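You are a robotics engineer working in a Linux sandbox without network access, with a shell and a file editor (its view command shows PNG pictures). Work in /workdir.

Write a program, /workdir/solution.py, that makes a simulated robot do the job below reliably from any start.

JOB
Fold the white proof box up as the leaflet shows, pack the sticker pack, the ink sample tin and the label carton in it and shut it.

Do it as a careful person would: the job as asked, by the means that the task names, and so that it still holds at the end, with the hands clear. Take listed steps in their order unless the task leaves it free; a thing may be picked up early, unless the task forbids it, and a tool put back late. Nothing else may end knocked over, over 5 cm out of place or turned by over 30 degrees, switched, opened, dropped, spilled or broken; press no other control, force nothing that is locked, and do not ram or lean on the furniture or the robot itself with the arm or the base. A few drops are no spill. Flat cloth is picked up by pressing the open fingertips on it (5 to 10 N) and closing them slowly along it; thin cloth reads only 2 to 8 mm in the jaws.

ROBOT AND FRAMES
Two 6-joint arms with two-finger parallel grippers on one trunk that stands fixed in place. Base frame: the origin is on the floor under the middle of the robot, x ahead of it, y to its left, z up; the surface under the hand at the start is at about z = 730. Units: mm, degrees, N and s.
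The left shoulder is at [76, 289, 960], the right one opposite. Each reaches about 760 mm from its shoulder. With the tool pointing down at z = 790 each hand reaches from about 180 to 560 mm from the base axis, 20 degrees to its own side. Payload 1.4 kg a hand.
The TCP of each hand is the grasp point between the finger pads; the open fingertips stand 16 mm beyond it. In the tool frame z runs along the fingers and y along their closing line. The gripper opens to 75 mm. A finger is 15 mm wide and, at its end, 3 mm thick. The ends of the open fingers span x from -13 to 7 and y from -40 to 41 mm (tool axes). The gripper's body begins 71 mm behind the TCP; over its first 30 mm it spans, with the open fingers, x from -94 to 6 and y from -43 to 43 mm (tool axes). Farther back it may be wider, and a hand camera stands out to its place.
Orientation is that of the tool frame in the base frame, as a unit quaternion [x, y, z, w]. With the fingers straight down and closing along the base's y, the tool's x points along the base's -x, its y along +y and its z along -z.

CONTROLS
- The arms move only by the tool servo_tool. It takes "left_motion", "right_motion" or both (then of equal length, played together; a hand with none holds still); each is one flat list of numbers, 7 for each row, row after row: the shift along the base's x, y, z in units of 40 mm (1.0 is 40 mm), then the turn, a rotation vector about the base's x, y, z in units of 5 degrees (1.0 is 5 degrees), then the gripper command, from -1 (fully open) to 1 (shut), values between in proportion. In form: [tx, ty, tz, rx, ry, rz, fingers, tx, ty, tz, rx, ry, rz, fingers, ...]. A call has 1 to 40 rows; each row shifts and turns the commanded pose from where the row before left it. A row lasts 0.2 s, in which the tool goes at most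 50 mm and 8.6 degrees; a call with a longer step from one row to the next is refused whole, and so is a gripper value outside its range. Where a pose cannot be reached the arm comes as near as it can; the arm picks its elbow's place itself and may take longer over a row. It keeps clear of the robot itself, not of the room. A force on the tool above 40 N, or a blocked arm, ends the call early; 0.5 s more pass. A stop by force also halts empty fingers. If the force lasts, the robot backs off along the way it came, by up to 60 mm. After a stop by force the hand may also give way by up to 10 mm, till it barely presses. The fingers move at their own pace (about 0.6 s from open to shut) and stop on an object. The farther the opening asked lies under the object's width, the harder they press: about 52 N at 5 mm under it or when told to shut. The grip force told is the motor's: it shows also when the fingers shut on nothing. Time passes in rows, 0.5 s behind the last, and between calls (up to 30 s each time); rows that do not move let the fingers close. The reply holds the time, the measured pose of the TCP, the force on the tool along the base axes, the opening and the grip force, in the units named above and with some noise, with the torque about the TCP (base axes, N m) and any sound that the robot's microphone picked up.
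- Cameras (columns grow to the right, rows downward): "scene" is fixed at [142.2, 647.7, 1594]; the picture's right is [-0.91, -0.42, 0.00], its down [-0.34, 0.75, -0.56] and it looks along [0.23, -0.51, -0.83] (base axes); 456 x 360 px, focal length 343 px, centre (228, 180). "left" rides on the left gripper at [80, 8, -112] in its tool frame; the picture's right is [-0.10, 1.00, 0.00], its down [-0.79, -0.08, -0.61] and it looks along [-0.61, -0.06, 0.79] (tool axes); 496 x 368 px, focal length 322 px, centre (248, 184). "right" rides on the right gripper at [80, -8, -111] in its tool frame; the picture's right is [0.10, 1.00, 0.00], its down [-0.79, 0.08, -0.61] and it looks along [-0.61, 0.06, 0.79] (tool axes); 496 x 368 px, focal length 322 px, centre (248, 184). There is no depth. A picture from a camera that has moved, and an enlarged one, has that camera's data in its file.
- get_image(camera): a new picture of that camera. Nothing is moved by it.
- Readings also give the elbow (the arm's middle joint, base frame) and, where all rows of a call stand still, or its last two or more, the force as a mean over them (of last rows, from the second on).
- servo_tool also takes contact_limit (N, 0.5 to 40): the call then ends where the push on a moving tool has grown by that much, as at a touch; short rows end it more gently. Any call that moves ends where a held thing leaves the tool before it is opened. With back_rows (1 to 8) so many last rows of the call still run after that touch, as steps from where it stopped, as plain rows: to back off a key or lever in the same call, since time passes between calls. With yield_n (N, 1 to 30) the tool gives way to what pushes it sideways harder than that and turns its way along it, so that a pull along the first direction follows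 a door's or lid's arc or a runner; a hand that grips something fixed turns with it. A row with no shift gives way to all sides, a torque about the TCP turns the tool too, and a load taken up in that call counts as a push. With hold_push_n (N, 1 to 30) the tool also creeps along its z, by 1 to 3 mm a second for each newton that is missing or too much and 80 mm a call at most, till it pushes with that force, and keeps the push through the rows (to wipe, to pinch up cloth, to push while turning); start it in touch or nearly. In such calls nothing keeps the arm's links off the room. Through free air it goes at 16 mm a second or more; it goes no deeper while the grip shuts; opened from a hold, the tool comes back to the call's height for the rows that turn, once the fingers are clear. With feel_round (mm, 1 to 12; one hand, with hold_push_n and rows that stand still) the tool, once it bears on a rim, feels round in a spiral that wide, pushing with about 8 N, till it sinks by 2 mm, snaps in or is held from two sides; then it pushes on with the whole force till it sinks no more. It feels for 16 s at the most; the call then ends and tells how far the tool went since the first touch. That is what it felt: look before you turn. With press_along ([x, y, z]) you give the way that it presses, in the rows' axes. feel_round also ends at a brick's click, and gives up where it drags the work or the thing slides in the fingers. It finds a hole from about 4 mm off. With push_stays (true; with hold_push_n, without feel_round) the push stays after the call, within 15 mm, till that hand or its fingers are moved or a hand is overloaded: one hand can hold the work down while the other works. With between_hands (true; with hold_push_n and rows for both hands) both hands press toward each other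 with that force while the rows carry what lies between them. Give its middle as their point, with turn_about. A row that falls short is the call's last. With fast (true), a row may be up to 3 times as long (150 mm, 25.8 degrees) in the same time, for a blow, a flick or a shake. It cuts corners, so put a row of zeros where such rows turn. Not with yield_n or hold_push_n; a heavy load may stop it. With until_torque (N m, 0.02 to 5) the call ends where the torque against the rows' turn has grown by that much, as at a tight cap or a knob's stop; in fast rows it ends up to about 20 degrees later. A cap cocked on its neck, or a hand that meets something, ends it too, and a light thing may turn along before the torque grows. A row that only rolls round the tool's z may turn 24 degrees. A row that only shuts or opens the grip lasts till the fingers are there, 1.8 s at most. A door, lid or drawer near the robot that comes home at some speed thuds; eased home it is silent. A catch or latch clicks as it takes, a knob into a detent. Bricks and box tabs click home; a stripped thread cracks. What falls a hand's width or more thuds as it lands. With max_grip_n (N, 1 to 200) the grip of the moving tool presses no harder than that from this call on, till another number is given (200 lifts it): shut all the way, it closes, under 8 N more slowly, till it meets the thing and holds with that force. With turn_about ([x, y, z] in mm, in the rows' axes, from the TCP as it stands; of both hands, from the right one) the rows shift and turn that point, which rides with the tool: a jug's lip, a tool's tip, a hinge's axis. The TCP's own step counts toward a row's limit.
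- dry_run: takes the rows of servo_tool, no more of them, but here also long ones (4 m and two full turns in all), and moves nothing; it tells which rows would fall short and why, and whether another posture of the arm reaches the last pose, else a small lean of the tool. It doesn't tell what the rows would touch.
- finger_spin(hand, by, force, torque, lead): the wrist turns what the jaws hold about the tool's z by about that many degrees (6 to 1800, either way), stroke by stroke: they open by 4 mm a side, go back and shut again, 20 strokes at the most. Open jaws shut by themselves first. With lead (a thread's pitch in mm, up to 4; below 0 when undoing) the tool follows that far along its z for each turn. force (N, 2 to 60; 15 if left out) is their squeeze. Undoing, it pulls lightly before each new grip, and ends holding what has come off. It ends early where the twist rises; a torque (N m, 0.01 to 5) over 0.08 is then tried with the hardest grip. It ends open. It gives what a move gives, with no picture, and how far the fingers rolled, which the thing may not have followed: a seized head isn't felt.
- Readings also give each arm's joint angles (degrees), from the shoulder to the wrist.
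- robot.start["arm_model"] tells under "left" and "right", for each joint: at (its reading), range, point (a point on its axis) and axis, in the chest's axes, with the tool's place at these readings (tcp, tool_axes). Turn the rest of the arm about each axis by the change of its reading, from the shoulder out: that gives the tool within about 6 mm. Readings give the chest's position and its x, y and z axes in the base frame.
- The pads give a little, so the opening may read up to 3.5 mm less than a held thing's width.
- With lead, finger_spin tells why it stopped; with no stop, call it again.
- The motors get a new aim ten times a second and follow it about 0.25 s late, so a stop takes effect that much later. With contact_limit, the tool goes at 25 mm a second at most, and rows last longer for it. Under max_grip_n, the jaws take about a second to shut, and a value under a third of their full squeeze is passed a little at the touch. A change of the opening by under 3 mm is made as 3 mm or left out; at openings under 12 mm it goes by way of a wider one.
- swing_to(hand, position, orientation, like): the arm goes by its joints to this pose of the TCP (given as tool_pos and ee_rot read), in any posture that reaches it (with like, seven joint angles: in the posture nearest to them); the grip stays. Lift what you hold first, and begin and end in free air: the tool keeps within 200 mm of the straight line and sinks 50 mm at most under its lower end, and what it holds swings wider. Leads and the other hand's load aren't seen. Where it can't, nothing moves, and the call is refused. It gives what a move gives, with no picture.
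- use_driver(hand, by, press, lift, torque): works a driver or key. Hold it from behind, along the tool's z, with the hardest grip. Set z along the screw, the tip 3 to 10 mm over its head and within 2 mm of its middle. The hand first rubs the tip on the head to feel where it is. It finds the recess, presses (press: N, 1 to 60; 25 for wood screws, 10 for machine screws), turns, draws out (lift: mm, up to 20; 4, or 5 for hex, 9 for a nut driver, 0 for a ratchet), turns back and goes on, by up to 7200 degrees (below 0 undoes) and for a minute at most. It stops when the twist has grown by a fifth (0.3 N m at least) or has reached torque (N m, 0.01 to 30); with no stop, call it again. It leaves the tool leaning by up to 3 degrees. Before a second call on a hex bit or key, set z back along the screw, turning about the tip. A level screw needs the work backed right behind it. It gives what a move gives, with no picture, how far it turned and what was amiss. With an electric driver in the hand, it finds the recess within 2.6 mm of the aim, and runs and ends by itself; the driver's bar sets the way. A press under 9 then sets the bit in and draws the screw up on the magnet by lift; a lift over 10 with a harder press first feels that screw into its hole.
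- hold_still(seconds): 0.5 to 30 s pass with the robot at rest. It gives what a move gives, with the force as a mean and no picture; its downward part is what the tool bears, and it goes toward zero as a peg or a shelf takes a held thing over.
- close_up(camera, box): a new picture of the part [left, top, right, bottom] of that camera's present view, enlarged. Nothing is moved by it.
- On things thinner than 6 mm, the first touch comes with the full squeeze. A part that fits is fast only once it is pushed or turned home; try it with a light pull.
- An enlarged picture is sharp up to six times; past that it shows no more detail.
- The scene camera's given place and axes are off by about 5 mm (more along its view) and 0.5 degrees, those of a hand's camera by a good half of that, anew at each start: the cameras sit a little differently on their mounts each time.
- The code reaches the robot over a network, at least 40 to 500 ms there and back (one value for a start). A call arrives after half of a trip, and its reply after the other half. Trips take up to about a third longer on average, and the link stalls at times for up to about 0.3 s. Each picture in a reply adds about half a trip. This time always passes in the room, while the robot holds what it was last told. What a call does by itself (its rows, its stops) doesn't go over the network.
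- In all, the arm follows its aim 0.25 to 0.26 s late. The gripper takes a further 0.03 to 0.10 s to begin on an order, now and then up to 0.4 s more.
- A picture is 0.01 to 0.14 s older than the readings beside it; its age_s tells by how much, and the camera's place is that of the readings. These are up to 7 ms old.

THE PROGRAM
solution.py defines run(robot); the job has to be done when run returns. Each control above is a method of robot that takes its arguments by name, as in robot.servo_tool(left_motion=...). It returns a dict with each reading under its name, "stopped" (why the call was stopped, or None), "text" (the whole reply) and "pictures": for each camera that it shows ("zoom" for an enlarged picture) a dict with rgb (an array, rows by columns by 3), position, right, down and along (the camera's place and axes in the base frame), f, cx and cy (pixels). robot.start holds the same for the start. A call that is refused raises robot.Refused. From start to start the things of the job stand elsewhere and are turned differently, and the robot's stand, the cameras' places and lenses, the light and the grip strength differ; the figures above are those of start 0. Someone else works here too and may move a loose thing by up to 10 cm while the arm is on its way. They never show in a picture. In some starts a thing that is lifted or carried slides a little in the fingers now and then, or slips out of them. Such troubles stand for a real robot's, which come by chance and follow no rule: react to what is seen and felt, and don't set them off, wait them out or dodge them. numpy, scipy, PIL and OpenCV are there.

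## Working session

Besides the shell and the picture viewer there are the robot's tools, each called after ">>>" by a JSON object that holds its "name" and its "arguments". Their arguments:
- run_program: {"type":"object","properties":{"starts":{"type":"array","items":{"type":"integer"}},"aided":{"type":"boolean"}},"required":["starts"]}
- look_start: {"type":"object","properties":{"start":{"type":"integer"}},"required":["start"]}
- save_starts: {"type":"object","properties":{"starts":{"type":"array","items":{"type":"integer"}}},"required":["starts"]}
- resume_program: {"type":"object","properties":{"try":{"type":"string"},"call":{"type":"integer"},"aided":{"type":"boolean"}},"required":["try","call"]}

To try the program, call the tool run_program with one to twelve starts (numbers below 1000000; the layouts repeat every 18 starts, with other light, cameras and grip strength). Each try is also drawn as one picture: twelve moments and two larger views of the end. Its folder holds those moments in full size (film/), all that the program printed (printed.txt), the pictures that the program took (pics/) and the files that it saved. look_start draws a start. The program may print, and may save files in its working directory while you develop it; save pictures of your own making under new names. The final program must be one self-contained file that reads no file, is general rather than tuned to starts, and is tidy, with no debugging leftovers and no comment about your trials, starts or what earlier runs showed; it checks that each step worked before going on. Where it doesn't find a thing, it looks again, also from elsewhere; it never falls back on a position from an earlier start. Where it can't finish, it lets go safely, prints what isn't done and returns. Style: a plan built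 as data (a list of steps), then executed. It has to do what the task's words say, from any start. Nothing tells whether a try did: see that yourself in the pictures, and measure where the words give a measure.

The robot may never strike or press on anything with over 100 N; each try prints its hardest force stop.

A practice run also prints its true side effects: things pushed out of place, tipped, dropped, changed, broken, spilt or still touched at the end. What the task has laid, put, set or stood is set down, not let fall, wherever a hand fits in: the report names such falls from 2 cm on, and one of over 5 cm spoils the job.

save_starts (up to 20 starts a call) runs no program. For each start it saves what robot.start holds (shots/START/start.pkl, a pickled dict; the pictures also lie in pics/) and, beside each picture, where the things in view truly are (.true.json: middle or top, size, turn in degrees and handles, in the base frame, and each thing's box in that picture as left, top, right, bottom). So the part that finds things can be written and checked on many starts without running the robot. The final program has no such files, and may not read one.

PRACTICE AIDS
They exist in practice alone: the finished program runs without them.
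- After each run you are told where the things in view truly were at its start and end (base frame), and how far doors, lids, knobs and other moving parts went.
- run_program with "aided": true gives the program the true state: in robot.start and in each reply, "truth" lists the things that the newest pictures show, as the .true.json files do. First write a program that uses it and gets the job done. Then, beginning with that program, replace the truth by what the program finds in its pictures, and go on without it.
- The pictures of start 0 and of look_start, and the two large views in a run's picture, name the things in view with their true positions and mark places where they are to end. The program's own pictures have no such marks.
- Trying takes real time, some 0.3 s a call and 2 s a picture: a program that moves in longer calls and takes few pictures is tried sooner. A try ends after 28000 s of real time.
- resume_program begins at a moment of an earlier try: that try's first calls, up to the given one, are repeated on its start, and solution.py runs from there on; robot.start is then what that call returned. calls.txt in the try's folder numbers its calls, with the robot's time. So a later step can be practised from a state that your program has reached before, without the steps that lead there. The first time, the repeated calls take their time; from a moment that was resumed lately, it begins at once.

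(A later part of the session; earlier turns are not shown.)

```bash
cd /workdir; cat dev/core.py
```

```text
import numpy as np
from scipy.spatial.transform import Rotation as Rot

X, Y, Z = np.eye(3)
TABLE = 730.0


class Trouble(Exception):
    """A step cannot be done as planned."""


def vec(*a):
    return np.array(a, float)


def unit(v):
    return v / np.linalg.norm(v)


def turn(axis, deg):
    t = np.radians(deg)
    x, y, z = axis
    k = np.array([[0, -z, y], [z, 0, -x], [-y, x, 0]])
    return np.eye(3) + np.sin(t) * k + (1 - np.cos(t)) * k @ k


def rotvec(R):
    return np.degrees(Rot.from_matrix(R).as_rotvec())


def from_rotvec(v):
    n = np.linalg.norm(v)
    return turn(v / n, n) if n > 1e-9 else np.eye(3)


def wrap(deg):
    return (deg + 180) % 360 - 180


class Frame:
    """A place and axes; maps local points to the frame's parent."""

    def __init__(self, p=(0, 0, 0), R=np.eye(3)):
        self.p, self.R = np.array(p, float), R

    def __call__(self, pts):
        return np.asarray(pts, float) @ self.R.T + self.p

    def __mul__(self, other):
        return Frame(self(other.p), self.R @ other.R)

    def inv(self):
        return Frame(-self.R.T @ self.p, self.R.T)


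def planar(x, y, yaw, z=TABLE):
    return Frame((x, y, z), turn(Z, yaw))


def about(point, axis, deg):
    R = turn(axis, deg)
    return Frame(point - R @ point, R)


# ---------------------------------------------------------------- arms

JOINTS = [0, 1, 3, 4, 5, 6]
STIFFNESS = vec(80, 80, 80, 10, 10, 10)          # N m per radian
FRICTION = vec(.15, .6, .4, .5, .2, .1)          # degrees by which a moving joint trails
SAG = vec(-.15, -.27, -.89, -1.1, .14, 0) / 50   # unread bending per degree of posture
SAG_ZERO = vec(40, 20, 95, 55, 90, 0)
MOST_LEAD = 100                                  # mm by which the aim may lie beyond the tool without a stop
STRETCHED = vec(0, 0, 90, 0, 90, 0)


class Chain:
    """Forward and inverse kinematics of one arm as its motors read it."""

    def __init__(self, start, hand):
        m = start['arm_model'][hand]
        chest = vec(0, 0, 960)
        self.at = np.array(m['at'])[JOINTS]
        self.range = np.array(m['range'])[JOINTS]
        self.points = np.array(m['point'])[JOINTS] + chest
        self.axes = np.array([unit(np.array(a)) for a in np.array(m['axis'])[JOINTS]])
        self.tool = Frame(m['tcp'] + chest, Rot.from_matrix(np.array(m['tool_axes']).T).as_matrix())
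        self.tool, self.points, self.axes = self.links(STRETCHED)
        self.at, self.axes = STRETCHED, np.round(self.axes)
        self.wrist = self.tool.inv()(vec(self.points[4, 0], *self.points[5, 1:]))

    def links(self, q):
        """The tool's frame, and each joint's point and axis."""
        F, points, axes = Frame(), [], []
        for p, a, d in zip(self.points, self.axes, q - self.at):
            points.append(F(p))
            axes.append(F.R @ a)
            F = F * about(p, a, d)
        return F * self.tool, np.array(points), np.array(axes)

    def solve(self, T):
        """Joint angles for a tool frame, and how many degrees they keep from their limits."""
        P, A = self.points, self.axes
        w = T(self.wrist) - P[0]
        az = np.arctan2(w[1], w[0])
        M = turn(Z, -np.degrees(az)) @ T.R @ self.tool.R.T
        pitch, side, roll = np.arctan2(-M[2, 0], M[0, 0]), np.arcsin(np.clip(M[1, 0], -1, 1)), np.arctan2(-M[1, 2], M[1, 1])
        plane = (P[:, 0] - P[0, 0]) + 1j * (P[:, 2] - P[0, 2])
        upper, fore = plane[2] - plane[1], plane[3] - plane[2]
        d = np.hypot(w[0], w[1]) + 1j * w[2] - (P[4, 0] - P[3, 0]) * np.exp(-1j * pitch) - plane[1]
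        c = (abs(d) ** 2 + abs(upper) ** 2 - abs(fore) ** 2) / (2 * abs(d) * abs(upper))
        elbow = abs(upper) * np.exp(1j * (np.angle(d) + np.arccos(np.clip(c, -1, 1))))
        q2, q23 = -np.angle(elbow / upper), -np.angle((d - elbow) / fore)
        q = STRETCHED + wrap(np.degrees([az * A[0, 2], q2, q23 - q2, pitch - q23, side * A[4, 2], roll * A[5, 0]]))
        stretch = (abs(upper) + abs(fore) - abs(d) - 4) / 2
        return q, min((q - self.range[:, 0]).min(), (self.range[:, 1] - q).min(), stretch)


class Way:
    """One leg of a motion: where the tool goes, its opening, and the forces it is to put on things there."""

    def __init__(self, tool=None, width=None, push=(), rows=None, speed=25, by_joints=False):
        self.tool, self.width, self.push, self.rows, self.speed, self.by_joints = tool, width, push, rows, speed, by_joints


class Arm:
    """One arm: its true pose from the readings, and rows that make up for its soft, sticky joints."""

    def __init__(self, start, hand):
        self.hand, self.chain = hand, Chain(start, hand)
        self.error = np.zeros(9)        # joint offsets and shift of the arm's foot, learnt from pictures
        self.bias, self.friction, self.slide = np.zeros(6), FRICTION.copy(), np.zeros(6)
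        self.read(start)
        self.width = self.opening
        self.resync()

    def read(self, reply):
        h = self.hand
        self.q = np.array(reply[h + '_joint angles'])[JOINTS]
        self.told = Frame(reply[h + '_tool_pos'], Rot.from_quat(reply[h + '_ee_rot']).as_matrix())
        self.opening, self.force = reply[h + '_gripper_width'], np.array(reply[h + '_contact_force'])
        self.torque, self.squeeze = np.array(reply[h + '_wrist_torque']), reply[h + '_gripper_force']

    def resync(self):
        """After a stop the robot's aim is where the tool stands."""
        self.command, self.goal, self.wrench = self.told, self.q.copy(), np.zeros(6)
        self.slide = np.zeros(6)

    def true(self, q=None, error=None):
        q, e = self.q if q is None else q, self.error if error is None else error
        T = self.chain.links(q + e[:6] + SAG * (q - SAG_ZERO))[0]
        return Frame(T.p + e[6:], T.R)

    def solve(self, T):
        q, _ = self.chain.solve(Frame(T.p - self.error[6:], T.R))
        q = (q - self.error[:6] + SAG * SAG_ZERO) / (1 + SAG)
        return q, min(_, (q - self.chain.range[:, 0]).min(), (self.chain.range[:, 1] - q).min())

    def rows(self, ways):
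        out = []
        for way in ways:
            q0, T0, w0 = self.goal, self.true(self.goal), self.wrench
            T1 = T0 if way.tool is None else way.tool
            q1, w1 = self.solve(T1)[0], np.zeros(6)
            for at, force in way.push:
                w1 += np.r_[force, np.cross(T1.R @ at, force)]
            swing = rotvec(T1.R @ T0.R.T)
            n = way.rows or int(np.ceil(max(1, np.linalg.norm(T1.p - T0.p) / way.speed, np.linalg.norm(swing) / min(7.5, way.speed / 4),
                                            np.linalg.norm((w1 - w0)[:3]) / 6)))
            if way.width is not None:
                self.width = way.width
            for f in np.arange(1, n + 1) / n:
                q, margin = (q0 + f * (q1 - q0), 9) if way.by_joints else self.solve(
                    Frame(T0.p + f * (T1.p - T0.p), from_rotvec(f * swing) @ T0.R))
                if margin < -2:
                    raise Trouble(f'the {self.hand} hand does not reach')
                out += self.step(q, w0 + f * (w1 - w0))
        return out

    def step(self, q, wrench):
        T, P, A = self.chain.links(q)
        load = np.degrees((np.cross(A, T.p - P) @ wrench[:3] + A @ wrench[3:]) / 1000 / STIFFNESS)
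        load *= min(1, MOST_LEAD / (1e-9 + np.linalg.norm(np.radians(load) @ np.cross(A, T.p - P))))
        pressing = (np.abs(load) > 1) & (np.abs(q - self.goal) < .6)
        self.slide = np.where(pressing, np.sign(load), np.clip(self.slide + (q - self.goal) / .15, -1, 1))
        self.goal, self.wrench = q, wrench
        T = self.chain.links(np.clip(q + self.bias + self.friction * self.slide + load, *(self.chain.range + (.5, -.5)).T))[0]
        shift, swing = T.p - self.command.p, rotvec(T.R @ self.command.R.T)
        n = int(np.ceil(max(1, np.linalg.norm(shift) / 49, np.linalg.norm(swing) / 8.4)))
        self.command = T
        return [[*shift / 40 / n, *swing / 5 / n, float(np.clip(1 - self.width / 37.5, -1, 1))]] * n

    def learn(self):
        """After a free move: take the joints' miss into their bias and friction, and go on from where they are."""
        miss = np.clip(self.q - self.goal, -2, 2)
        moving = np.abs(self.slide) > .9
        self.bias -= .7 * miss * moving
        self.friction = np.clip(self.friction - .15 * miss * self.slide * moving, .3 * FRICTION, 3 * FRICTION)
        self.goal = self.q.copy()


def tip(side=0, width=0):
    """The end of a finger (side 1 or -1), or the point between both, in the tool frame."""
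    return vec(-3, side * width / 2, 16)


def placed(R, at, point=tip()):
    """The tool frame with axes R that has its given point at a place."""
    return Frame(at - R @ point, R)


# ---------------------------------------------------------------- the box

MID = 1.5
HINGES = {  # panel: parent, point of the crease in the flat blank, way out from it, length
    'left side': (None, (-91.5, 0), (-1, 0), 48.6),
    'right side': (None, (91.5, 0), (1, 0), 48.6),
    'left front ear': ('left side', (-116, -83.2), (0, -1), 58.5),
    'right front ear': ('right side', (116, -83.2), (0, -1), 58.5),
    'left back ear': ('left side', (-116, 83.2), (0, 1), 56.8),
    'right back ear': ('right side', (116, 83.2), (0, 1), 56.8),
    'front wall': (None, (0, -86.6), (0, -1), 50.1),
    'wall top': ('front wall', (0, -136.7), (0, -1), 6.7),
    'inner wall': ('wall top', (0, -143.4), (0, -1), 46),
    'back wall': (None, (0, 86.5), (0, 1), 49.9),
    'lid': ('back wall', (0, 136.4), (0, 1), 163.1),
    'lid flap': ('lid', (0, 299.5), (0, 1), 40.7),
    'left lid wing': ('lid', (-86.8, 232), (-1, 0), 41.2),
    'right lid wing': ('lid', (86.8, 232), (1, 0), 41.2),
}


class Box:
    """Where the blank lies and how far each crease is folded."""

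    def __init__(self, x=0, y=0, yaw=0):
        self.pose = vec(x, y, yaw)
        self.angle = dict.fromkeys(HINGES, 0.0)

    def frame(self):
        return planar(*self.pose)

    def panel(self, name):
        """Maps the flat blank's points of a panel to where they are."""
        if name is None:
            return self.frame()
        parent, at, out, _ = HINGES[name]
        return self.panel(parent) * about(vec(*at, MID), np.cross(vec(*out, 0), Z), self.angle[name])

    def crease(self, name):
        """On the parent's underside: x out over the crease, y along it, z to the inner face."""
        parent, at, out, _ = HINGES[name]
        out = vec(*out, 0)
        return self.panel(parent) * Frame((*at, 0), np.array([out, np.cross(Z, out), Z]).T)
```

```bash
cd /workdir; cat dev/ops.py; cat dev/devjob.py; cat dev/mock.py; cat dev/tail.sh; cat dev/show.py
```

```text
from core import *
from itertools import product

OPEN = 75
HULL = np.array([(-44, 0, -90, 62), (-44, 0, -135, 52), (-44, 0, -175, 48), (80, 0, -112, 34), (30, 0, -110, 30), (-20, 0, -40, 34)], float)
PARK = {'left': (250, 520, 900), 'right': (250, -480, 900)}


def fingers(tilt=0, lean=0, flip=1):
    """Tool axes in a crease's frame: fingers down, closing across the crease, leaned along it, then tilted inward."""
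    return turn(Y, -tilt) @ turn(X, lean) @ np.array([flip * Y, flip * X, -Z]).T


def spheres(arm, q):
    T, P, _ = arm.chain.links(q)
    links = [(*(P[i] + f * (P[i + 1] - P[i])), 42) for i in (1, 2) for f in np.linspace(.2, 1, 5)]
    return np.r_[np.c_[T(HULL[:, :3]), HULL[:, 3]], links]


def trunk_gap(S):
    d = np.maximum(np.abs(S[:, :3] - (46, 0, 857)) - (116, 432, 18), 0)
    return (np.linalg.norm(d, axis=1) - S[:, 3]).min()


def gap(A, B):
    return (np.linalg.norm(A[:, None, :3] - B[:, :3], axis=2) - A[:, None, 3] - B[:, 3]).min()


class Job:
    def other(self, arm):
        return self.arms['left' if arm.hand == 'right' else 'right']

    def play(self, *parts, free=False, **options):
        """Runs (arm, ways) pairs together; returns the last reply."""
        rows = {arm.hand: arm.rows(ways) for arm, ways in parts}
        n = max(map(len, rows.values()))
        rows = {h: r + [[0] * 6 + r[-1][6:]] * (n - len(r)) for h, r in rows.items()}
        for i in range(0, n, 40):
            reply = self.robot.servo_tool(**{h + '_motion': [float(x) for row in r[i:i + 40] for x in row] for h, r in rows.items()}, **options)
            self.read(reply)
            if reply['stopped'] or 'out of reach' in reply['text']:
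                for arm, _ in parts:
                    arm.resync()
                return reply
        if free:
            for arm, _ in parts:
                arm.learn()
        return reply

    def read(self, reply):
        self.heard(reply)
        for arm in self.arms.values():
            arm.read(reply)

    def move(self, arm, *ways, **options):
        return self.play((arm, ways), **options)

    def wait(self, seconds):
        self.read(self.robot.hold_still(seconds=seconds))

    def settle(self, arm, T, tolerance=.8, tries=3):
        for _ in range(tries):
            if np.linalg.norm(arm.true()(tip()) - T(tip())) < tolerance:
                break
            self.move(arm, Way(T, rows=2), free=True)

    def travel(self, arm, T, width=None, height=90, tolerance=.8):
        """Up, over and down to a tool frame."""
        now = arm.true()
        up = [Frame((*F.p[:2], max(F.p[2], TABLE + height)), F.R) for F in (now, T)]
        up = [U if arm.solve(U)[1] > 0 else F for U, F in zip(up, (now, T))]
        self.move(arm, Way(up[0], speed=30, by_joints=up[0] is now), Way(up[1], width, speed=36, by_joints=True), Way(T), free=True)
        self.settle(arm, T, tolerance)

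    def park(self, arm):
        self.travel(arm, Frame(PARK[arm.hand], np.diag([-1., 1, -1])), tolerance=20)

    def ease(self, arm, poses, beside=None):
        """How comfortably an arm takes these tool frames: degrees from joint limits, or half the millimetres from the robot."""
        worst = 12
        for T in poses:
            q, margin = arm.solve(T)
            worst = min(worst, margin)
            if worst > -3:
                S = spheres(arm, q)
                worst = min(worst, trunk_gap(S) / 2, 99 if beside is None else gap(S, beside) / 2)
        return worst

    def choose(self, options, poses, cost, beside=None):
        """The option (arm first) whose tool frames are taken most comfortably."""
        best = max(((e - cost(*o), e, o) for o in options for e in [self.ease(o[0], poses(*o), beside)]), key=lambda t: (min(t[1], 2), t[0]))
        self.note('choose', round(best[1], 1), best[2][0].hand, best[2][1:])
        if best[1] < 1:
            raise Trouble('out of reach')
        return best[2]

    def slide_box(self, arm, pose, at=(0, 0)):
        old, new = self.box.frame(), planar(*pose)
        grips = lambda arm, yaw, lean: [F * placed(turn(Z, yaw) @ fingers(0, lean), vec(*at, 3)) for F in (old, new)]
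        _, yaw, lean = self.choose(product([arm], range(0, 360, 30), (-30, -15, 0, 15, 30)), grips, lambda a, y, l: .2 * abs(l))
        T0, T1 = grips(arm, yaw, lean)
        push = [(tip(), -8 * Z)]
        self.travel(arm, Frame(T0.p + 20 * Z, T0.R), OPEN, tolerance=3)
        self.move(arm, Way(T0, speed=10), Way(T0, push=push), Way(T1, push=push, speed=12), Way(T1, push=push, rows=2), Way(T1, rows=1), Way(Frame(T1.p + 30 * Z, T1.R)))

    def fold(self, arms, name, places, press=19, top=49, seconds=15, leans=range(-20, 21, 10)):
        """Ratchets a panel up: one finger presses on its crease, the other pinches its edge, and the hand tips over.
        Once the panel stands steep enough the jaws close on its faces and bend it far enough to stay up."""
        C, angle, length = self.box.crease(name), self.box.angle[name], HINGES[name][3]
        width = min(OPEN, length * np.cos(np.radians(angle)) + 18)

        def pose(along, lean, flip, tilt, z, w, s=0):
            return C * placed(fingers(tilt, lean, flip), vec(s, along, z + 5 * abs(np.sin(np.radians(lean)))), tip(-flip, w))
        arm, *o = self.choose(product(arms, places, leans, (1, -1)),
                              lambda a, *o: [pose(*o, -3, 30, width, -9), pose(*o, top, 3, length), pose(*o, top, 3, 3), pose(*o, 0, 60, 30)],
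                              lambda a, c, l, f: .25 * abs(l) + .02 * abs(c))
        flip = o[2]

        def way(tilt, w, ask=None, s=0, edge=0., down=press, **k):
            """The inner finger presses at the crease; the outer one presses down too, or lifts."""
            return Way(pose(*o, tilt, 2, w, s), w if ask is None else ask, [(tip(-flip, w), -(down + max(edge, 0)) * Z), (tip(flip, w), edge * Z)], **k)
        level = -np.degrees(3 / width)
        self.travel(arm, pose(*o, level, 18 + length * np.sin(np.radians(angle)), width, -8), width, tolerance=2)
        self.move(arm, Way(pose(*o, level, 3, width, -8), speed=10), way(level, width, s=-8, edge=-5))
        self.st(arm, C, 'seat', tip(-flip, width))
        span = length * np.cos(np.radians(angle + 3))
        self.move(arm, *[way(-np.degrees(3 / w), w, w - 3, (span - w) / 2, -5, rows=1) for w in np.linspace(width, span, 5)[1:]], max_grip_n=24)
        self.st(arm, C, 'slid', tip(-flip, arm.opening))
        for stroke in range(6):
            w, steep = arm.opening, angle > 24
            level = -np.degrees(3 / length) if angle < 8 else 0
            if steep:
                self.move(arm, *[way(level, v, v - 3, rows=1) for v in np.arange(w, 0, -5)[1:]], way(level, 3, 0, rows=2), max_grip_n=24)
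            else:
                self.move(arm, way(level, span, span - 12, edge=-2 * (angle < 8), rows=3), max_grip_n=7.5 if angle < 8 else 9)
            w = arm.opening
            self.st(arm, C, f'shut {angle:.0f} off {np.linalg.norm(arm.command.p - arm.told.p):.0f}', tip(-flip, w))
            tilt = top if angle > 8 else 34
            self.move(arm, *[way(t, w, arm.width, 0, 1 + .05 * t, press * (1 - t / 100), rows=1) for t in np.linspace(level, tilt, 1 + int(tilt / 6))[1:]])
            self.wait(seconds if w < 10 else 5)
            self.st(arm, C, f'top off {np.linalg.norm(arm.command.p - arm.told.p):.0f}', tip(-flip, arm.opening))
            self.look(arm.hand, note='top')
            if w < 10 or arm.squeeze < 3:
                break
            angle = max(angle, .58 * (angle + tilt - 6))
            span = length * np.cos(np.radians(angle + 3)) - 2
            self.move(arm, way(tilt, length + 8, down=press * .6, rows=2), way(0, length + 8, speed=30))
        self.move(arm, way(-4, 3, 0, down=6, speed=30), Way(pose(*o, -4, 5, 3)), Way(pose(*o, -4, 8, 3), 26, rows=3), Way(pose(*o, -2, 66, 3, 4)))
        self.look(arm.hand, note='done')
"""development scaffolding: logging, truth, checkpoints"""
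import os,pickle,traceback,copy
from core import *
from an import boxpose
np.set_printoptions(precision=1,suppress=True,linewidth=200)
LOG=open('log.txt','w')
def log(*a): print(*a,file=LOG,flush=True)
SHORT={'left side':'LS','right side':'RS','front wall':'FW','wall top':'WT','inner wall':'IW','back wall':'BW','lid':'LID','lid flap':'FL','left lid wing':'LW','right lid wing':'RW','left front ear':'LFE','right front ear':'RFE','left back ear':'LBE','right back ear':'RBE'}
CAL={k:np.array(v[:9]) for k,v in pickle.load(open('/workdir/dev/cal2.pkl','rb')).items()}
class Counted:
    def __init__(s,r): s.r=r; s.n=0; s.start=r.start; s.Refused=getattr(r,'Refused',Exception)
    def __getattr__(s,k):
        f=getattr(s.r,k)
        def g(**a): s.n+=1; return f(**a)
        return g
class Aided:
    def setup(s,robot,start,resume=None):
        s.robot=Counted(robot); s.rec=[]; s.truth={}
        if resume:
            d=pickle.load(open(f'/workdir/runs/{resume[0]}/state_{resume[1]}.pkl','rb')); s.__dict__.update(d); s.robot.n=resume[1]; return
        st=robot.start
        s.arms={h:Arm(st,h) for h in('left','right')}
        for h,a in s.arms.items(): a.error=CAL[start,h].copy()
        s.box=Box(); s.scene={k:np.array(v) for k,v in st['pictures']['scene'].items()}; s.take(st['truth'])
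    def take(s,truth):
        th={t['name']:t for t in truth}; s.truth.update(th)
        if 'white proof box' in th:
            o,yaw=boxpose(truth); s.box.pose=vec(o[0],o[1],yaw)
        for k in HINGES:
            if 'white proof box '+k in th: s.box.angle[k]=th['white proof box '+k]['now']
        return th
    def look(s,c='scene',at=(0,0,20),size=380,note=''):
        if c=='scene':
            from an import proj
            p=s.scene; P=s.box.frame()(at); q=proj(p,P); k=size/2*p['f']/np.linalg.norm(P-p['position'])
            r=s.robot.close_up(camera='scene',box=[int(max(0,q[0]-k*1.27)),int(max(0,q[1]-k)),int(min(456,q[0]+k*1.27)),int(min(360,q[1]+k))])
        else: r=s.robot.get_image(camera=c)
        th=s.take(r['truth'])
        s.rec.append(dict(cam=c,pic=list(r['pictures'].values())[0],q={h:a.q.copy() for h,a in s.arms.items()},w={h:a.opening for h,a in s.arms.items()},truth=r['truth'],box=copy.deepcopy(s.box)))
        b=th.get('white proof box',{})
        log(f'  pic{len(s.rec)-1} {note}',s.box.pose,'tilt',b.get('tilt'),' '.join(f"{v}={s.box.angle[k]:.0f}{'' if 'white proof box '+k in th else '?'}" for k,v in SHORT.items() if abs(s.box.angle[k])>.5))
    def mark(s,note=''):
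        pickle.dump({k:v for k,v in s.__dict__.items() if k not in('robot','rec')},open(f'state_{s.robot.n}.pkl','wb')); log('== call',s.robot.n,note)
    def st(s,arm,F,note='',pt=None):
        T=F.inv()*arm.true()
        log('   ',note,T(tip() if pt is None else pt),'w',arm.opening,'sq',arm.squeeze,'F',F.R.T@arm.force,'M',np.round(F.R.T@arm.torque*100))
    def heard(s,reply):
        ex=[l[:160] for l in reply['text'].split('\n') if l and not l.startswith(('time','left_','right_','chest','left joints allow','right joints allow','stops so'))]
        if ex or reply['stopped']: log('  !!',s.robot.n,reply['stopped'],*ex)
def drive(cls,robot,start,fn,resume=None):
    j=cls(); j.setup(robot,start,resume)
    try: fn(j)
    except Exception: log(traceback.format_exc()[-700:])
    finally: pickle.dump(j.rec,open('rec.pkl','wb'))
from ops import *
import ops
class J(Aided,Job):
    def note(s,*a): log('  ',*a)
def tips(j,arm,note=''):
    r=j.robot.close_up(camera=arm.hand,box=[130,90,370,230]); j.take(r['truth']); j.rec.append(dict(cam='zoom',pic=list(r['pictures'].values())[0])); log('  zoom',len(j.rec)-1,note)
J.tips=tips
import sys,os,pickle,json,runpy; sys.path.insert(0,'/workdir/dev')
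from core import *
s=int(sys.argv[1]); st=pickle.load(open(f'/workdir/shots/{s}/start.pkl','rb'))
th={}
for c in ['scene','left','right']:
    for t in json.load(open(f'/workdir/shots/{s}/pics/000_{c}.true.json'))['things']: th[t['name']]=t
st['truth']=list(th.values())
os.chdir('/tmp')
import devjob
JOB=[]
_s=devjob.Aided.setup
def setup(j,*a):
    _s(j,*a); r=j.robot.r; r.c={h:x.command for h,x in j.arms.items()}; r.w={h:x.opening for h,x in j.arms.items()}; r.arms=j.arms
devjob.Aided.setup=setup
class M:
    start=st
    def __init__(s): s.K={h:Chain(st,h) for h in('left','right')}
    def servo_tool(s,**k):
        out=dict(stopped=None,text='',time=0)
        for h in s.K:
            for r in np.reshape(k.get(h+'_motion',[]),(-1,7)):
                assert np.linalg.norm(r[:3])*40<=50 and np.linalg.norm(r[3:6])*5<=8.6,r
                T=s.c[h]; s.c[h]=Frame(T.p+r[:3]*40,from_rotvec(r[3:6]*5)@T.R); s.w[h]=37.5*(1-r[6])
            q=s.arms[h].goal; T=s.K[h].links(q)[0]
            out.update({h+'_tool_pos':T.p,h+'_ee_rot':Rot.from_matrix(T.R).as_quat(),h+'_joint angles':np.insert(q,2,0),h+'_contact_force':[0,0,0],h+'_gripper_width':max(s.w[h],60 if 'max_grip_n' in k and k['max_grip_n']<25 else s.w[h]),h+'_wrist_torque':[0,0,0],h+'_gripper_force':0})
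        return out
    def get_image(s,camera): return dict(pictures={camera:st['pictures'][camera]},truth=[])
    def hold_still(s,seconds): return s.servo_tool()
    def close_up(s,camera,box): return s.get_image(camera)
runpy.run_path('/workdir/solution.py')['run'](M()); print(''.join(l for l in open('/tmp/log.txt') if not l.startswith(('    ','  pic')) or 'File' in l)[-2500:])
cd /workdir; R=$(ls -dt runs/* | head -1); echo $R; cut -c1-${W:-200} $R/log.txt | tail -n ${N:-200}; tail -n 5 $R/printed.txt | cut -c1-300; python3 dev/show.py $R $1
import sys; sys.path.insert(0,'/workdir/dev')
from an import *
import os
run=sorted(glob.glob('/workdir/runs/*'),key=os.path.getmtime)[-1] if len(sys.argv)<2 or sys.argv[1]=='-' else sys.argv[1]
rec=pickle.load(open(run+'/rec.pkl','rb'))
idx=eval(sys.argv[2]) if len(sys.argv)>2 else range(len(rec))
ims=[]
for i in idx:
    im=rec[i]['pic']['rgb'].copy(); cv2.putText(im,str(i),(4,24),0,.9,(255,255,0),2); ims.append(im)
n=len(ims); cols=3 if n<=6 else 4 if n<=16 else 5
sheet(ims,cols,scale=min(1,(1300 if n>6 else 1490)/(496*cols)))
```

```bash
cd /workdir; cat dev/vis.py; cat dev/an.py; cat dev/calfit.py; cat dev/calrun.py; ls runs
```

```text
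import numpy as np, cv2
from scipy.spatial.transform import Rotation as Rot
HALF=[(0,-189.4),(32.3,-189.4),(34,-192.6),(65,-192.6),(66.7,-189.4),(85,-189.4),(88,-136.5),(91.4,-136.5),(91.4,-84),(93.4,-84),(93.4,-141.7),(127.8,-141.7),(138.6,-121),(138.6,-83.3),(140.1,-83.3),(140.1,83.3),(138.6,83.3),(138.6,120),(128.3,140),(93.4,140),(93.4,84),(91,84),(91,136.6),(87,136.6),(87,142),(95,144.7),(103,150.4),(113,162),(121,173.5),(128,188),(128,275.7),(87.5,291.3),(87,298.6),(82,299),(69.3,340.2),(0,340.2)]
SLOT=[(31.5,-81.3),(31.5,-76.7),(68,-76.7),(68,-81.3),(31.5,-81.3)]
def flat_edges(step=5):
    P=[];N=[]
    for poly in (HALF,SLOT):
        poly=np.array(poly,float)
        for a,b in zip(poly[:-1],poly[1:]):
            L=np.linalg.norm(b-a)
            if L<7: continue
            n=max(1,int(L/step)); t=(b-a)/L
            for k in range(n):
                x=a+(b-a)*(k+.5)/n
                for m in (1,-1):
                    P.append([m*x[0],x[1],3]); N.append([m*t[1],-t[0],0])
    return np.array(P),np.array(N)
def camR(p):
    return Rot.from_matrix(np.array([p['right'],p['down'],p['along']]).T).as_matrix()
def pix(p,C,R,X):
    d=(X-C)@R
    return np.stack([p['cx']-.5+p['f']*d[...,0]/d[...,2],p['cy']-.5+p['f']*d[...,1]/d[...,2]],-1),d[...,2]
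def samp(im,q):
    return cv2.remap(im,q[...,0].astype(np.float32),q[...,1].astype(np.float32),cv2.INTER_LINEAR,borderMode=cv2.BORDER_CONSTANT,borderValue=0)
def prep(p,hand=True):
    g=p['rgb'].astype(np.float32).min(2)
    hi=np.percentile(g,90)
    dark=(cv2.GaussianBlur(g,(0,0),1.5)<0.42*hi).astype(np.uint8)
    dark=cv2.dilate(cv2.morphologyEx(dark,cv2.MORPH_OPEN,np.ones((9,9),np.uint8)),np.ones((13,13),np.uint8))
    L=np.log(cv2.GaussianBlur(g,(0,0),.8)+10)
    gx=cv2.Sobel(L,cv2.CV_32F,1,0)/8; gy=cv2.Sobel(L,cv2.CV_32F,0,1)/8
    ok=(1-dark).astype(np.float32); ok[:2]=0; ok[-2:]=0; ok[:,:2]=0; ok[:,-2:]=0
    return gx*ok,gy*ok,ok
def fit_cam(p,X,N,coarse=50,sig=(15,4),C=None,R=None):
    """camera pose from known edges"""
    gx,gy,ok=prep(p); C0=np.array(p['position'],float) if C is None else C; R0=camR(p) if R is None else R
    T=np.cross([0,0,1],N)
    def model(th):
        C=C0+th[:3]; R=R0@Rot.from_rotvec(np.radians(th[3:])).as_matrix()
        q,z=pix(p,C,R,X); q2,_=pix(p,C,R,X+T); t=q2-q; n=np.stack([-t[:,1],t[:,0]],1); n/=np.linalg.norm(n,axis=1)[:,None]
        q3,_=pix(p,C,R,X+N); n*=np.sign(((q3-q)*n).sum(1))[:,None]
        q[z<20]=-1000
        return q,n,C,R
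    def run(th,rngs):
        for rng in rngs:
            q,n,_,_=model(th); s=np.arange(-rng,rng+.1,.5)
            Q=q[:,None]+n[:,None]*s[None,:,None]
            a,b=samp(gx,Q),samp(gy,Q); g=-(a*n[:,:1]+b*n[:,1:]); g=g-np.abs(a*n[:,1:]-b*n[:,:1])
            k=np.argmax(np.minimum(g,.05+.2*g)*(1-.3*(s/rng)**2),1); k=np.clip(k,1,len(s)-2); i=np.arange(len(k))
            gm=g[i,k]; den=2*gm-g[i,k-1]-g[i,k+1]
            off=s[k]+.25*np.clip((g[i,k+1]-g[i,k-1])/np.maximum(den,1e-6),-1,1)
            w0=np.clip((gm-.01)/.03,0,1); tgt=q+n*off[:,None]
            for it in range(3):
                q,_,_,_=model(th); r=((tgt-q)*n).sum(1)
                Jm=np.stack([((model(th+.01*e)[0]-q)*n).sum(1)/.01 for e in np.eye(6)],1)
                w=w0/(1+(r/max(.5,rng/4))**2)**2/1.0
                Pm=np.diag([sig[0]**-2.]*3+[sig[1]**-2.]*3)
                H=Jm.T@(Jm*w[:,None])+Pm
                th=th+np.linalg.solve(H,Jm.T@(w*r)-Pm@th)
        return th,(w0*(np.abs(r)<1)).sum(),H,r,w0
    cands=[]
    if coarse:
        m=np.hypot(gx,gy)+1e-6; k=np.minimum(m,.04)/m
        bx,by=cv2.GaussianBlur(gx*k,(0,0),2.5),cv2.GaussianBlur(gy*k,(0,0),2.5)
        g=np.arange(-7,7.1,.7)
        for rz in np.arange(-6,6.1,2):
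          for dz in (-10,0,10):
            for rx in g:
                th=np.array([[0,0,dz,rx,ry,rz] for ry in g])
                q0,n,_,_=model(th[len(g)//2])
                Rs=R0@Rot.from_rotvec(np.radians(th[:,3:])).as_matrix()
                d=np.einsum('nj,kji->kni',X[::2]-C0-[0,0,dz],Rs); Q=np.stack([p['cx']+p['f']*d[...,0]/d[...,2],p['cy']+p['f']*d[...,1]/d[...,2]],-1); Q[d[...,2]<20]=-100
                sc=-(samp(bx,Q)*n[::2,0]+samp(by,Q)*n[::2,1]).sum(1)
                j=sc.argmax(); cands.append((sc[j],th[j]))
        cands.sort(key=lambda c:-c[0]); cands=[c[1] for c in cands[:4]]
    else: cands=[np.zeros(6)]
    best=max((run(th,(10,8,6,4,3,2,2)) for th in cands),key=lambda o:o[1])
    th,cnt,H,r,w0=best
    q,n,C,R=model(th); vis=samp(ok,q[:,None])[:,0]>.5
    return dict(C=C,R=R,cnt=cnt,vis=vis.sum(),H=H,q=q,r=r,w=w0,th=th)
import numpy as np, cv2, pickle, json, glob
from scipy.spatial.transform import Rotation as Rot
from PIL import Image
np.set_printoptions(precision=1,suppress=True,linewidth=200)
def rz(a): a=np.radians(a); return np.array([[np.cos(a),-np.sin(a),0],[np.sin(a),np.cos(a),0],[0,0,1]])
def proj(p,X):
    d=np.asarray(X,float)-p['position']; z=d@p['along']
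    return np.stack([p['cx']+p['f']*(d@p['right'])/z,p['cy']+p['f']*(d@p['down'])/z],-1)
def rect(p,o,yaw,ur,vr,s,z=733):
    u=np.arange(ur[0],ur[1],1/s); v=np.arange(vr[0],vr[1],1/s)
    U,V=np.meshgrid(u,v,indexing='ij')
    X=np.stack([U,V,0*U],-1)@rz(yaw).T+[o[0],o[1],z]
    q=proj(p,X).astype(np.float32)-0.5
    return cv2.remap(p['rgb'],q[...,0],q[...,1],cv2.INTER_CUBIC)
def sheet(ims,cols,path='/tmp/m.png',scale=1):
    h=max(i.shape[0] for i in ims); w=max(i.shape[1] for i in ims)
    W=np.zeros((h*((len(ims)+cols-1)//cols),w*cols,3),np.uint8)
    for k,i in enumerate(ims): W[(k//cols)*h:(k//cols)*h+i.shape[0],(k%cols)*w:(k%cols)*w+i.shape[1]]=i[...,:3]
    if scale!=1: W=cv2.resize(W,None,fx=scale,fy=scale,interpolation=cv2.INTER_AREA if scale<1 else cv2.INTER_CUBIC)
    Image.fromarray(W).save(path)
def boxpose(truth):
    th={t['name']:t for t in truth}; b=th['white proof box']
    loc={'left side':(-116.6,0),'right side':(116.6,0),'front wall':(0,-112),'back wall':(0,111.8),'inner wall':(0,-168.2),'wall top':(0,-140.2),'left front ear':(-116.5,-112.6),'right front ear':(116.5,-112.6),'left back ear':(-116.5,111.1),'right back ear':(116.5,111.1),'lid':(0,218)}
    A=[(0,0)];B=[b['centre'][:2]]
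    for k,v in loc.items():
        t=th.get('white proof box '+k)
        if t and abs(t['centre'][2]-731)<1.5: A.append(v);B.append(t['centre'][:2])
    if len(A)<3: return np.r_[b['centre'][:2],730],b['yaw']
    A=np.array(A)@[1,1j];B=np.array(B)@[1,1j]; a=np.angle(((B-B.mean())*np.conj(A-A.mean())).sum()); o=B.mean()-A.mean()*np.exp(1j*a)
    return np.array([o.real,o.imag,730]),np.degrees(a)
import sys; sys.path.insert(0,'/workdir/dev')
from an import *; from vis import *; from kin import *
from scipy.optimize import least_squares
SL=np.array([-.15,-.27,-.89,-1.1,.14,0])/50; Q0=np.array([40,20,95,55,90,0])
try: cal=pickle.load(open('/workdir/dev/cal2.pkl','rb'))
except: cal={}
for run in sys.argv[1:]:
  st=pickle.load(open(run+'/start.pkl','rb')); fits=pickle.load(open(run+'/fits.pkl','rb'))
  for h in ('left','right'):
    K=Kin(st,h); F=[f for f in fits if f['h']==h]
    Q=np.array([np.array(f['state'][h+'_joint angles'])[J] for f in F])
    def res(x):
        out=[]
        for f,q in zip(F,Q):
            a,B=K.fk(q); a2,B2=K.fk(q+x[:6]+SL*(q-Q0)); D=B2@B.T
            p=f['pic']; C=a2+x[6:9]+D@(p['position']-a)+B2@x[9:12]; R=D@camR(p)@Rot.from_rotvec(np.radians(x[12:])).as_matrix()
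            r=np.r_[C-f['C'],np.degrees(Rot.from_matrix(f['R'].T@R).as_rotvec())]
            H=np.linalg.inv(np.linalg.inv(f['H'])*1+np.diag([.3**2]*3+[.08**2]*3))
            out.append(np.linalg.cholesky(H).T@r)
        return np.r_[np.concatenate(out),x/np.r_[.5,.7,.7,4,4,4,20,20,10,2,2,1.5,.3,.3,.3]]
    s=least_squares(res,np.zeros(15),loss='soft_l1'); print(run,h,s.x,s.cost)
    cal[int(run.split('start')[1]),h]=s.x
pickle.dump(cal,open('/workdir/dev/cal2.pkl','wb'))
from base import *
from kin import *
def run(robot):
    d=Dev(robot); rng=np.random.default_rng(2)
    b=[t for t in robot.start['truth'] if t['name']=='white proof box'][0]; c=np.array(b['centre'])
    for h,m in (('left',1),('right',-1)):
        K=Kin(robot.start,h); n=0; q=K.at
        if h=='left': d.go('right',[250,-450,1000],rv(0,0,-20)@DOWN)
        while n<14:
            R=rv(0,0,-m*30+rng.uniform(-85,85))@rv(rng.uniform(-35,35),rng.uniform(-30,35),0)@DOWN
            al=R@[-.61,0,.79]
            if al[2]>-.55: continue
            tgt=c+[rng.uniform(-40,40),rng.uniform(-90,90),0]
            C=tgt-(al+.2*R@[.79,0,.61])*rng.uniform(220,400); p=C-R@[80,0,-112]
            if p[2]<800 or p[0]<260 or p[0]>520 or C[0]<200: continue
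            p0,R0=d.cmd[h]; okk=True; qq=q
            for f in np.linspace(0,1,8)[1:]:
                qq,e=K.ik(p0+f*(p-p0),rv(*(f*rvec(R@R0.T)))@R0,qq)
                if e>.5: okk=False;break
            if not okk: continue
            q=qq; n+=1
            r=d.go(h,p,R)
            if 'out of reach' in r['text']: d.cmd[h]=d.pose(h)
            d.go(h,n=1); d.pic(h)
        if h=='left':
            d.go('left',[300,300,950],DOWN); d.go('left',[250,550,1000],rv(0,0,40)@DOWN); d.go('right',[330,-200,950],DOWN)
    pickle.dump({k:v for k,v in robot.start.items()},open('start.pkl','wb'))
    d.save()
002_start10
003_start9
004_start4
005_start10
006_start11
006_start13
007_start13
008_start13
009_start13
010_start13
011_start13
012_start13
013_start9
014_start9
015_start9
016_start13
017_start13
018_start9
019_start9
020_start9
021_start13
022_start13
023_start13
024_start13
025_start9
026_start13
027_start13
028_start13
029_start13
030_start13
031_start13
032_start13
033_start13
034_start13
035_start13
```

View /workdir/start0/pics/000_scene.png

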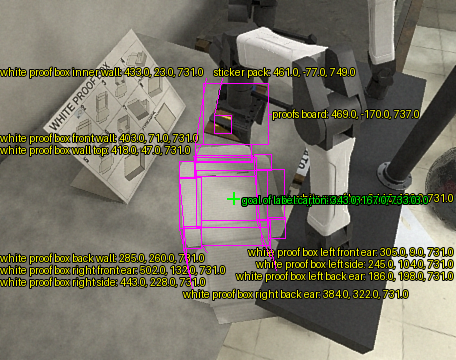

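```bash
cd /workdir; ls runs/007_start13 dev/old; for r in 007 008 009 010 011 012; do echo "== $r"; f=$(ls runs/${r}_*/*.py 2>/dev/null | head -1); [ -n "$f" ] && sed -n 1,28p $f | cut -c1-170; done
```

```text
dev/old:
an.py
base.py
calfit.py
calrun.py
kin.py
mock.py
rig.py
show.py
vis.py

runs/007_start13:
calls.txt
film
film.png
log.txt
pics
printed.txt
rec.pkl
solution.py
== 007
import sys,os
sys.path.insert(0,'/workdir/dev')
from rig import *
def run(robot):
    d=Rig(robot,13)
    try: go(d)
    finally: d.save()
def go(d):
    Rr=tool([0,.5,-.866],[-1,0,0])
    d.to('right',[20,-30,60],Rr,1); d.to('right',[20,-30,15]); d.to('right',[20,-30,-10],v=3,contact_limit=3)
    d.to('right',d.tip('right'),hold_push_n=8,push_stays=True,n=5)
    for tilt in (0,25):
        t=np.radians(tilt)
        R=tool([np.sin(t),0,-np.cos(t)],[0,1,0])
        d.to('left',[-158,30,60],R,1); d.to('left',[-158,30,15]); d.to('left',[-158,30,-10],v=3,contact_limit=3)
        z=d.tip('left')[2]
        d.look('left')
        for u in (-150,-145,-140,-135,-130):
            d.to('left',[u,30,z-1],v=3)
        d.look('left')
        for u,zz in ((-130,6),(-130,12),(-130,20)):
            d.to('left',[u,30,z+zz],v=3); d.look('left')
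        d.to('left',[-165,30,z+20]); d.look('left')
== 008
import sys,os
sys.path.insert(0,'/workdir/dev')
from rig import *
def run(robot):
    d=Rig(robot,13)
    try: go(d)
    finally: d.save()
def go(d):
    Rl=tool([0,-.3,-1],[1,0,0])
    d.to('left',[-100,150,150],Rl,1)
    Rr=tool([.2,.6,-.866],[-1,0,0])
    d.to('right',[20,-50,60],Rr,1); d.to('right',[20,-50,15]); d.to('right',[20,-50,-10],v=3,contact_limit=3)
    d.to('right',d.tip('right'),hold_push_n=8,push_stays=True,n=5)
    for lean in (0,.4):
        R=tool([lean,-.4,-1],[1,0,0])
        d.to('left',[-152,60,60],R,1); d.to('left',[-152,60,15]); d.to('left',[-152,60,-10],v=3,contact_limit=3)
        z=d.tip('left')[2]
        d.look('left')
        for u in (-145,-140,-135,-130):
            d.to('left',[u,60,z-1],v=3)
        d.look('left')
        for u,zz in ((-130,6),(-130,12),(-130,20)):
            d.to('left',[u,60,z+zz],v=3); d.look('left')
        d.to('left',[-160,60,z+20]); d.look('left')
== 009
import sys,os
sys.path.insert(0,'/workdir/dev')
from rig import *
def run(robot):
    d=Rig(robot,13)
    try: go(d)
    finally: d.save()
def go(d):
    Rl=tool([0,-.3,-1],[1,0,0])
    d.to('left',[-100,150,150],Rl,1)
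    d.hold('right',[20,-50],tool([.2,.6,-.866],[-1,0,0]),10)
    d.look('right'); d.setbox()
    for lean in (0,.2):
        R=tool([lean,-.4,-1],[1,0,0])
        d.to('left',[-152,60,60],R,1); d.to('left',[-152,60,15]); d.to('left',[-152,60,-10],v=3,contact_limit=3)
        z=d.tip('left')[2]
        d.to('left',[-152,60,z+1]);
        for u in (-140,-130,-120):
            d.to('left',[u,60,z],v=3)
        d.look('left'); log(d.last['right_contact_force'])
        for u,zz in ((-120,6),(-120,12),(-120,20)):
            d.to('left',[u,60,z+zz],v=3); d.look('left')
        if d.ang['LS']>5: break
        d.to('left',[-160,60,z+20]); d.look('left'); d.setbox()
    for a in (30,50,70,90,110,130):
        t=np.radians(a); p=np.array([-91.5-38*np.cos(t)-3,60,min(30,38*np.sin(t)-5)])
        d.to('left',p,v=8); d.look('left')
        d.to('left',[-145,60,max(0,p[2]-25)],v=10); d.look('left')
== 010
import sys,os
sys.path.insert(0,'/workdir/dev')
from rig import *
def run(robot):
    d=Rig(robot,13)
    try: go(d)
    finally: d.save()
def go(d):
    Rl=tool([0,-.3,-1],[1,0,0])
    d.to('left',[-100,150,150],Rl,1)
    d.hold('right',[20,-30],tool([.2,.45,-.866],[-1,0,0]),18)
    d.look('right'); d.setbox()
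    for lean in (0,.2):
        R=tool([lean,-.4,-1],[1,0,0])
        d.to('left',[-152,60,60],R,1,note='q'); d.to('left',[-152,60,1],note='q')
        for u in (-140,-130,-120):
            d.to('left',[u,60,3],v=3)
        d.look('left'); log(d.last['right_contact_force'])
        for u,zz in ((-120,8),(-120,14),(-120,22)):
            d.to('left',[u,60,zz],v=3); d.look('left')
        if d.ang['LS']>5: break
        d.to('left',[-160,60,22],note='q'); d.look('left'); d.setbox()
    else: return
    for a in (30,50,70,90,110,130):
        t=np.radians(a); p=np.array([-91.5-38*np.cos(t)-3,60,min(30,38*np.sin(t)-5)])
        d.to('left',p,v=8); d.look('left')
        d.to('left',[-145,60,max(2,p[2]-25)],v=10,note='q'); d.look('left')
== 011
import sys,os
sys.path.insert(0,'/workdir/dev')
from rig import *
def run(robot):
    d=Rig(robot,13)
    try: go(d)
    finally: d.save()
def go(d):
    Rl=tool([0,-.3,-1],[1,0,0])
    d.to('left',[-100,170,150],Rl,1,note='q')
    d.hold('right',[40,-50],rz(55)@rv(0,11,0)@DOWN,25)
    d.look('right'); d.setbox()
    for lean,push in ((0,-115),(0,-100),(.2,-110)):
        R=tool([lean,-.2,-1],[1,0,0])
        d.to('left',[-152,60,60],R,1,note='q'); d.to('left',[-152,60,-2],note='q')
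        d.to('left',[-135,60,0],v=3)
        d.to('left',[push,60,2],v=3)
        d.look('left'); log(d.last['right_contact_force'])
        for zz in (7,12,20):
            d.to('left',[push,60,zz],v=3); d.look('left')
        if d.ang['LS']>5: break
        d.to('left',[-160,60,22],note='q'); d.look('left'); d.setbox()
    else: return
    for a in (30,50,70,90,110,130):
        t=np.radians(a); p=np.array([-91.5-38*np.cos(t)-3,60,min(30,38*np.sin(t)-5)])
        d.to('left',p,v=8); d.look('left')
        d.to('left',[-145,60,max(2,p[2]-25)],v=10,note='q'); d.look('left')
== 012
import sys,os
sys.path.insert(0,'/workdir/dev')
from rig import *
def run(robot):
    d=Rig(robot,13)
    try: go(d)
    finally: d.save()
def go(d):
    Rl=tool([0,-.3,-1],[1,0,0])
    d.to('left',[-100,170,150],Rl,1,note='q')
    Rr=rz(55)@rv(0,11,0)@DOWN
    d.hold('right',[-20,-60],Rr,6)
    d.to('right',d.tip('right')+[75,0,-5],v=10); d.to('right',d.tip('right')+[0,0,30],note='q')
    d.look('right'); d.setbox()
    d.hold('right',[10,-70],Rr,25)
    pt=(-3,-37.5,16)
    for lean,push in ((.15,-115),(.4,-115)):
        R=tool([lean,-.2,-1],[1,0,0])
        d.to('left',[-150,60,60],R,-1,note='q',pt=pt); d.to('left',[-150,60,-2],note='q',pt=pt)
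        d.to('left',[-135,60,0],v=3,pt=pt)
        d.to('left',[push,60,2],v=3,pt=pt)
        d.look('left'); log(d.last['right_contact_force'])
        for zz in (7,12,20):
            d.to('left',[push,60,zz],v=3,pt=pt); d.look('left')
        if d.ang['LS']>5: break
        d.to('left',[-150,60,22],note='q',pt=pt); d.look('left'); d.setbox()
    else: return
    for a in (30,50,70,90,110,130):
```

```bash
cd /workdir; for r in 010 011 012; do echo "== $r"; grep -E "pic|LS" runs/${r}_*/log.txt | cut -c1-120 | head -24; done
```

```text
== 010
    pic 0 [375.0, 73.0, 731.0] -10.0 0 
    pic 1 [389.0, 85.0, 731.0] -11.0 0 
    pic 2 [389.0, 85.0, 731.0] -11.0 0 
    pic 3 [389.0, 85.0, 731.0] -11.0 0 
    pic 4 [389.0, 85.0, 731.0] -11.0 0 
    pic 5 [389.0, 85.0, 731.0] -11.0 0 
    pic 6 [389.0, 86.0, 731.0] -11.0 0 
    pic 7 [389.0, 86.0, 731.0] -11.0 0 
    pic 8 [389.0, 86.0, 731.0] -11.0 0 
    pic 9 [389.0, 86.0, 731.0] -11.0 0 
    pic 10 [389.0, 86.0, 731.0] -11.0 0 
== 011
    pic 0 [362.0, 59.0, 731.0] -11.0 0 
    pic 1 [362.0, 59.0, 731.0] -11.0 0 
    pic 2 [362.0, 59.0, 731.0] -11.0 0 LS=1
    pic 3 [363.0, 59.0, 731.0] -11.0 0 LS=1
    pic 4 [363.0, 59.0, 731.0] -11.0 0 LS=1
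== 012
    pic 0 [399.0, 48.0, 732.0] -6.0 0 
    pic 1 [399.0, 48.0, 731.0] -6.0 0 
    pic 2 [399.0, 48.0, 731.0] -6.0 0 
    pic 3 [399.0, 48.0, 731.0] -6.0 0 
    pic 4 [399.0, 48.0, 731.0] -6.0 0 
    pic 5 [399.0, 48.0, 731.0] -6.0 0 
    pic 6 [399.0, 48.0, 731.0] -6.0 0 
    pic 7 [400.0, 48.0, 731.0] -6.0 0 
    pic 8 [400.0, 48.0, 731.0] -6.0 0 
    pic 9 [400.0, 48.0, 731.0] -6.0 0 
    pic 10 [400.0, 48.0, 731.0] -6.0 0 
```

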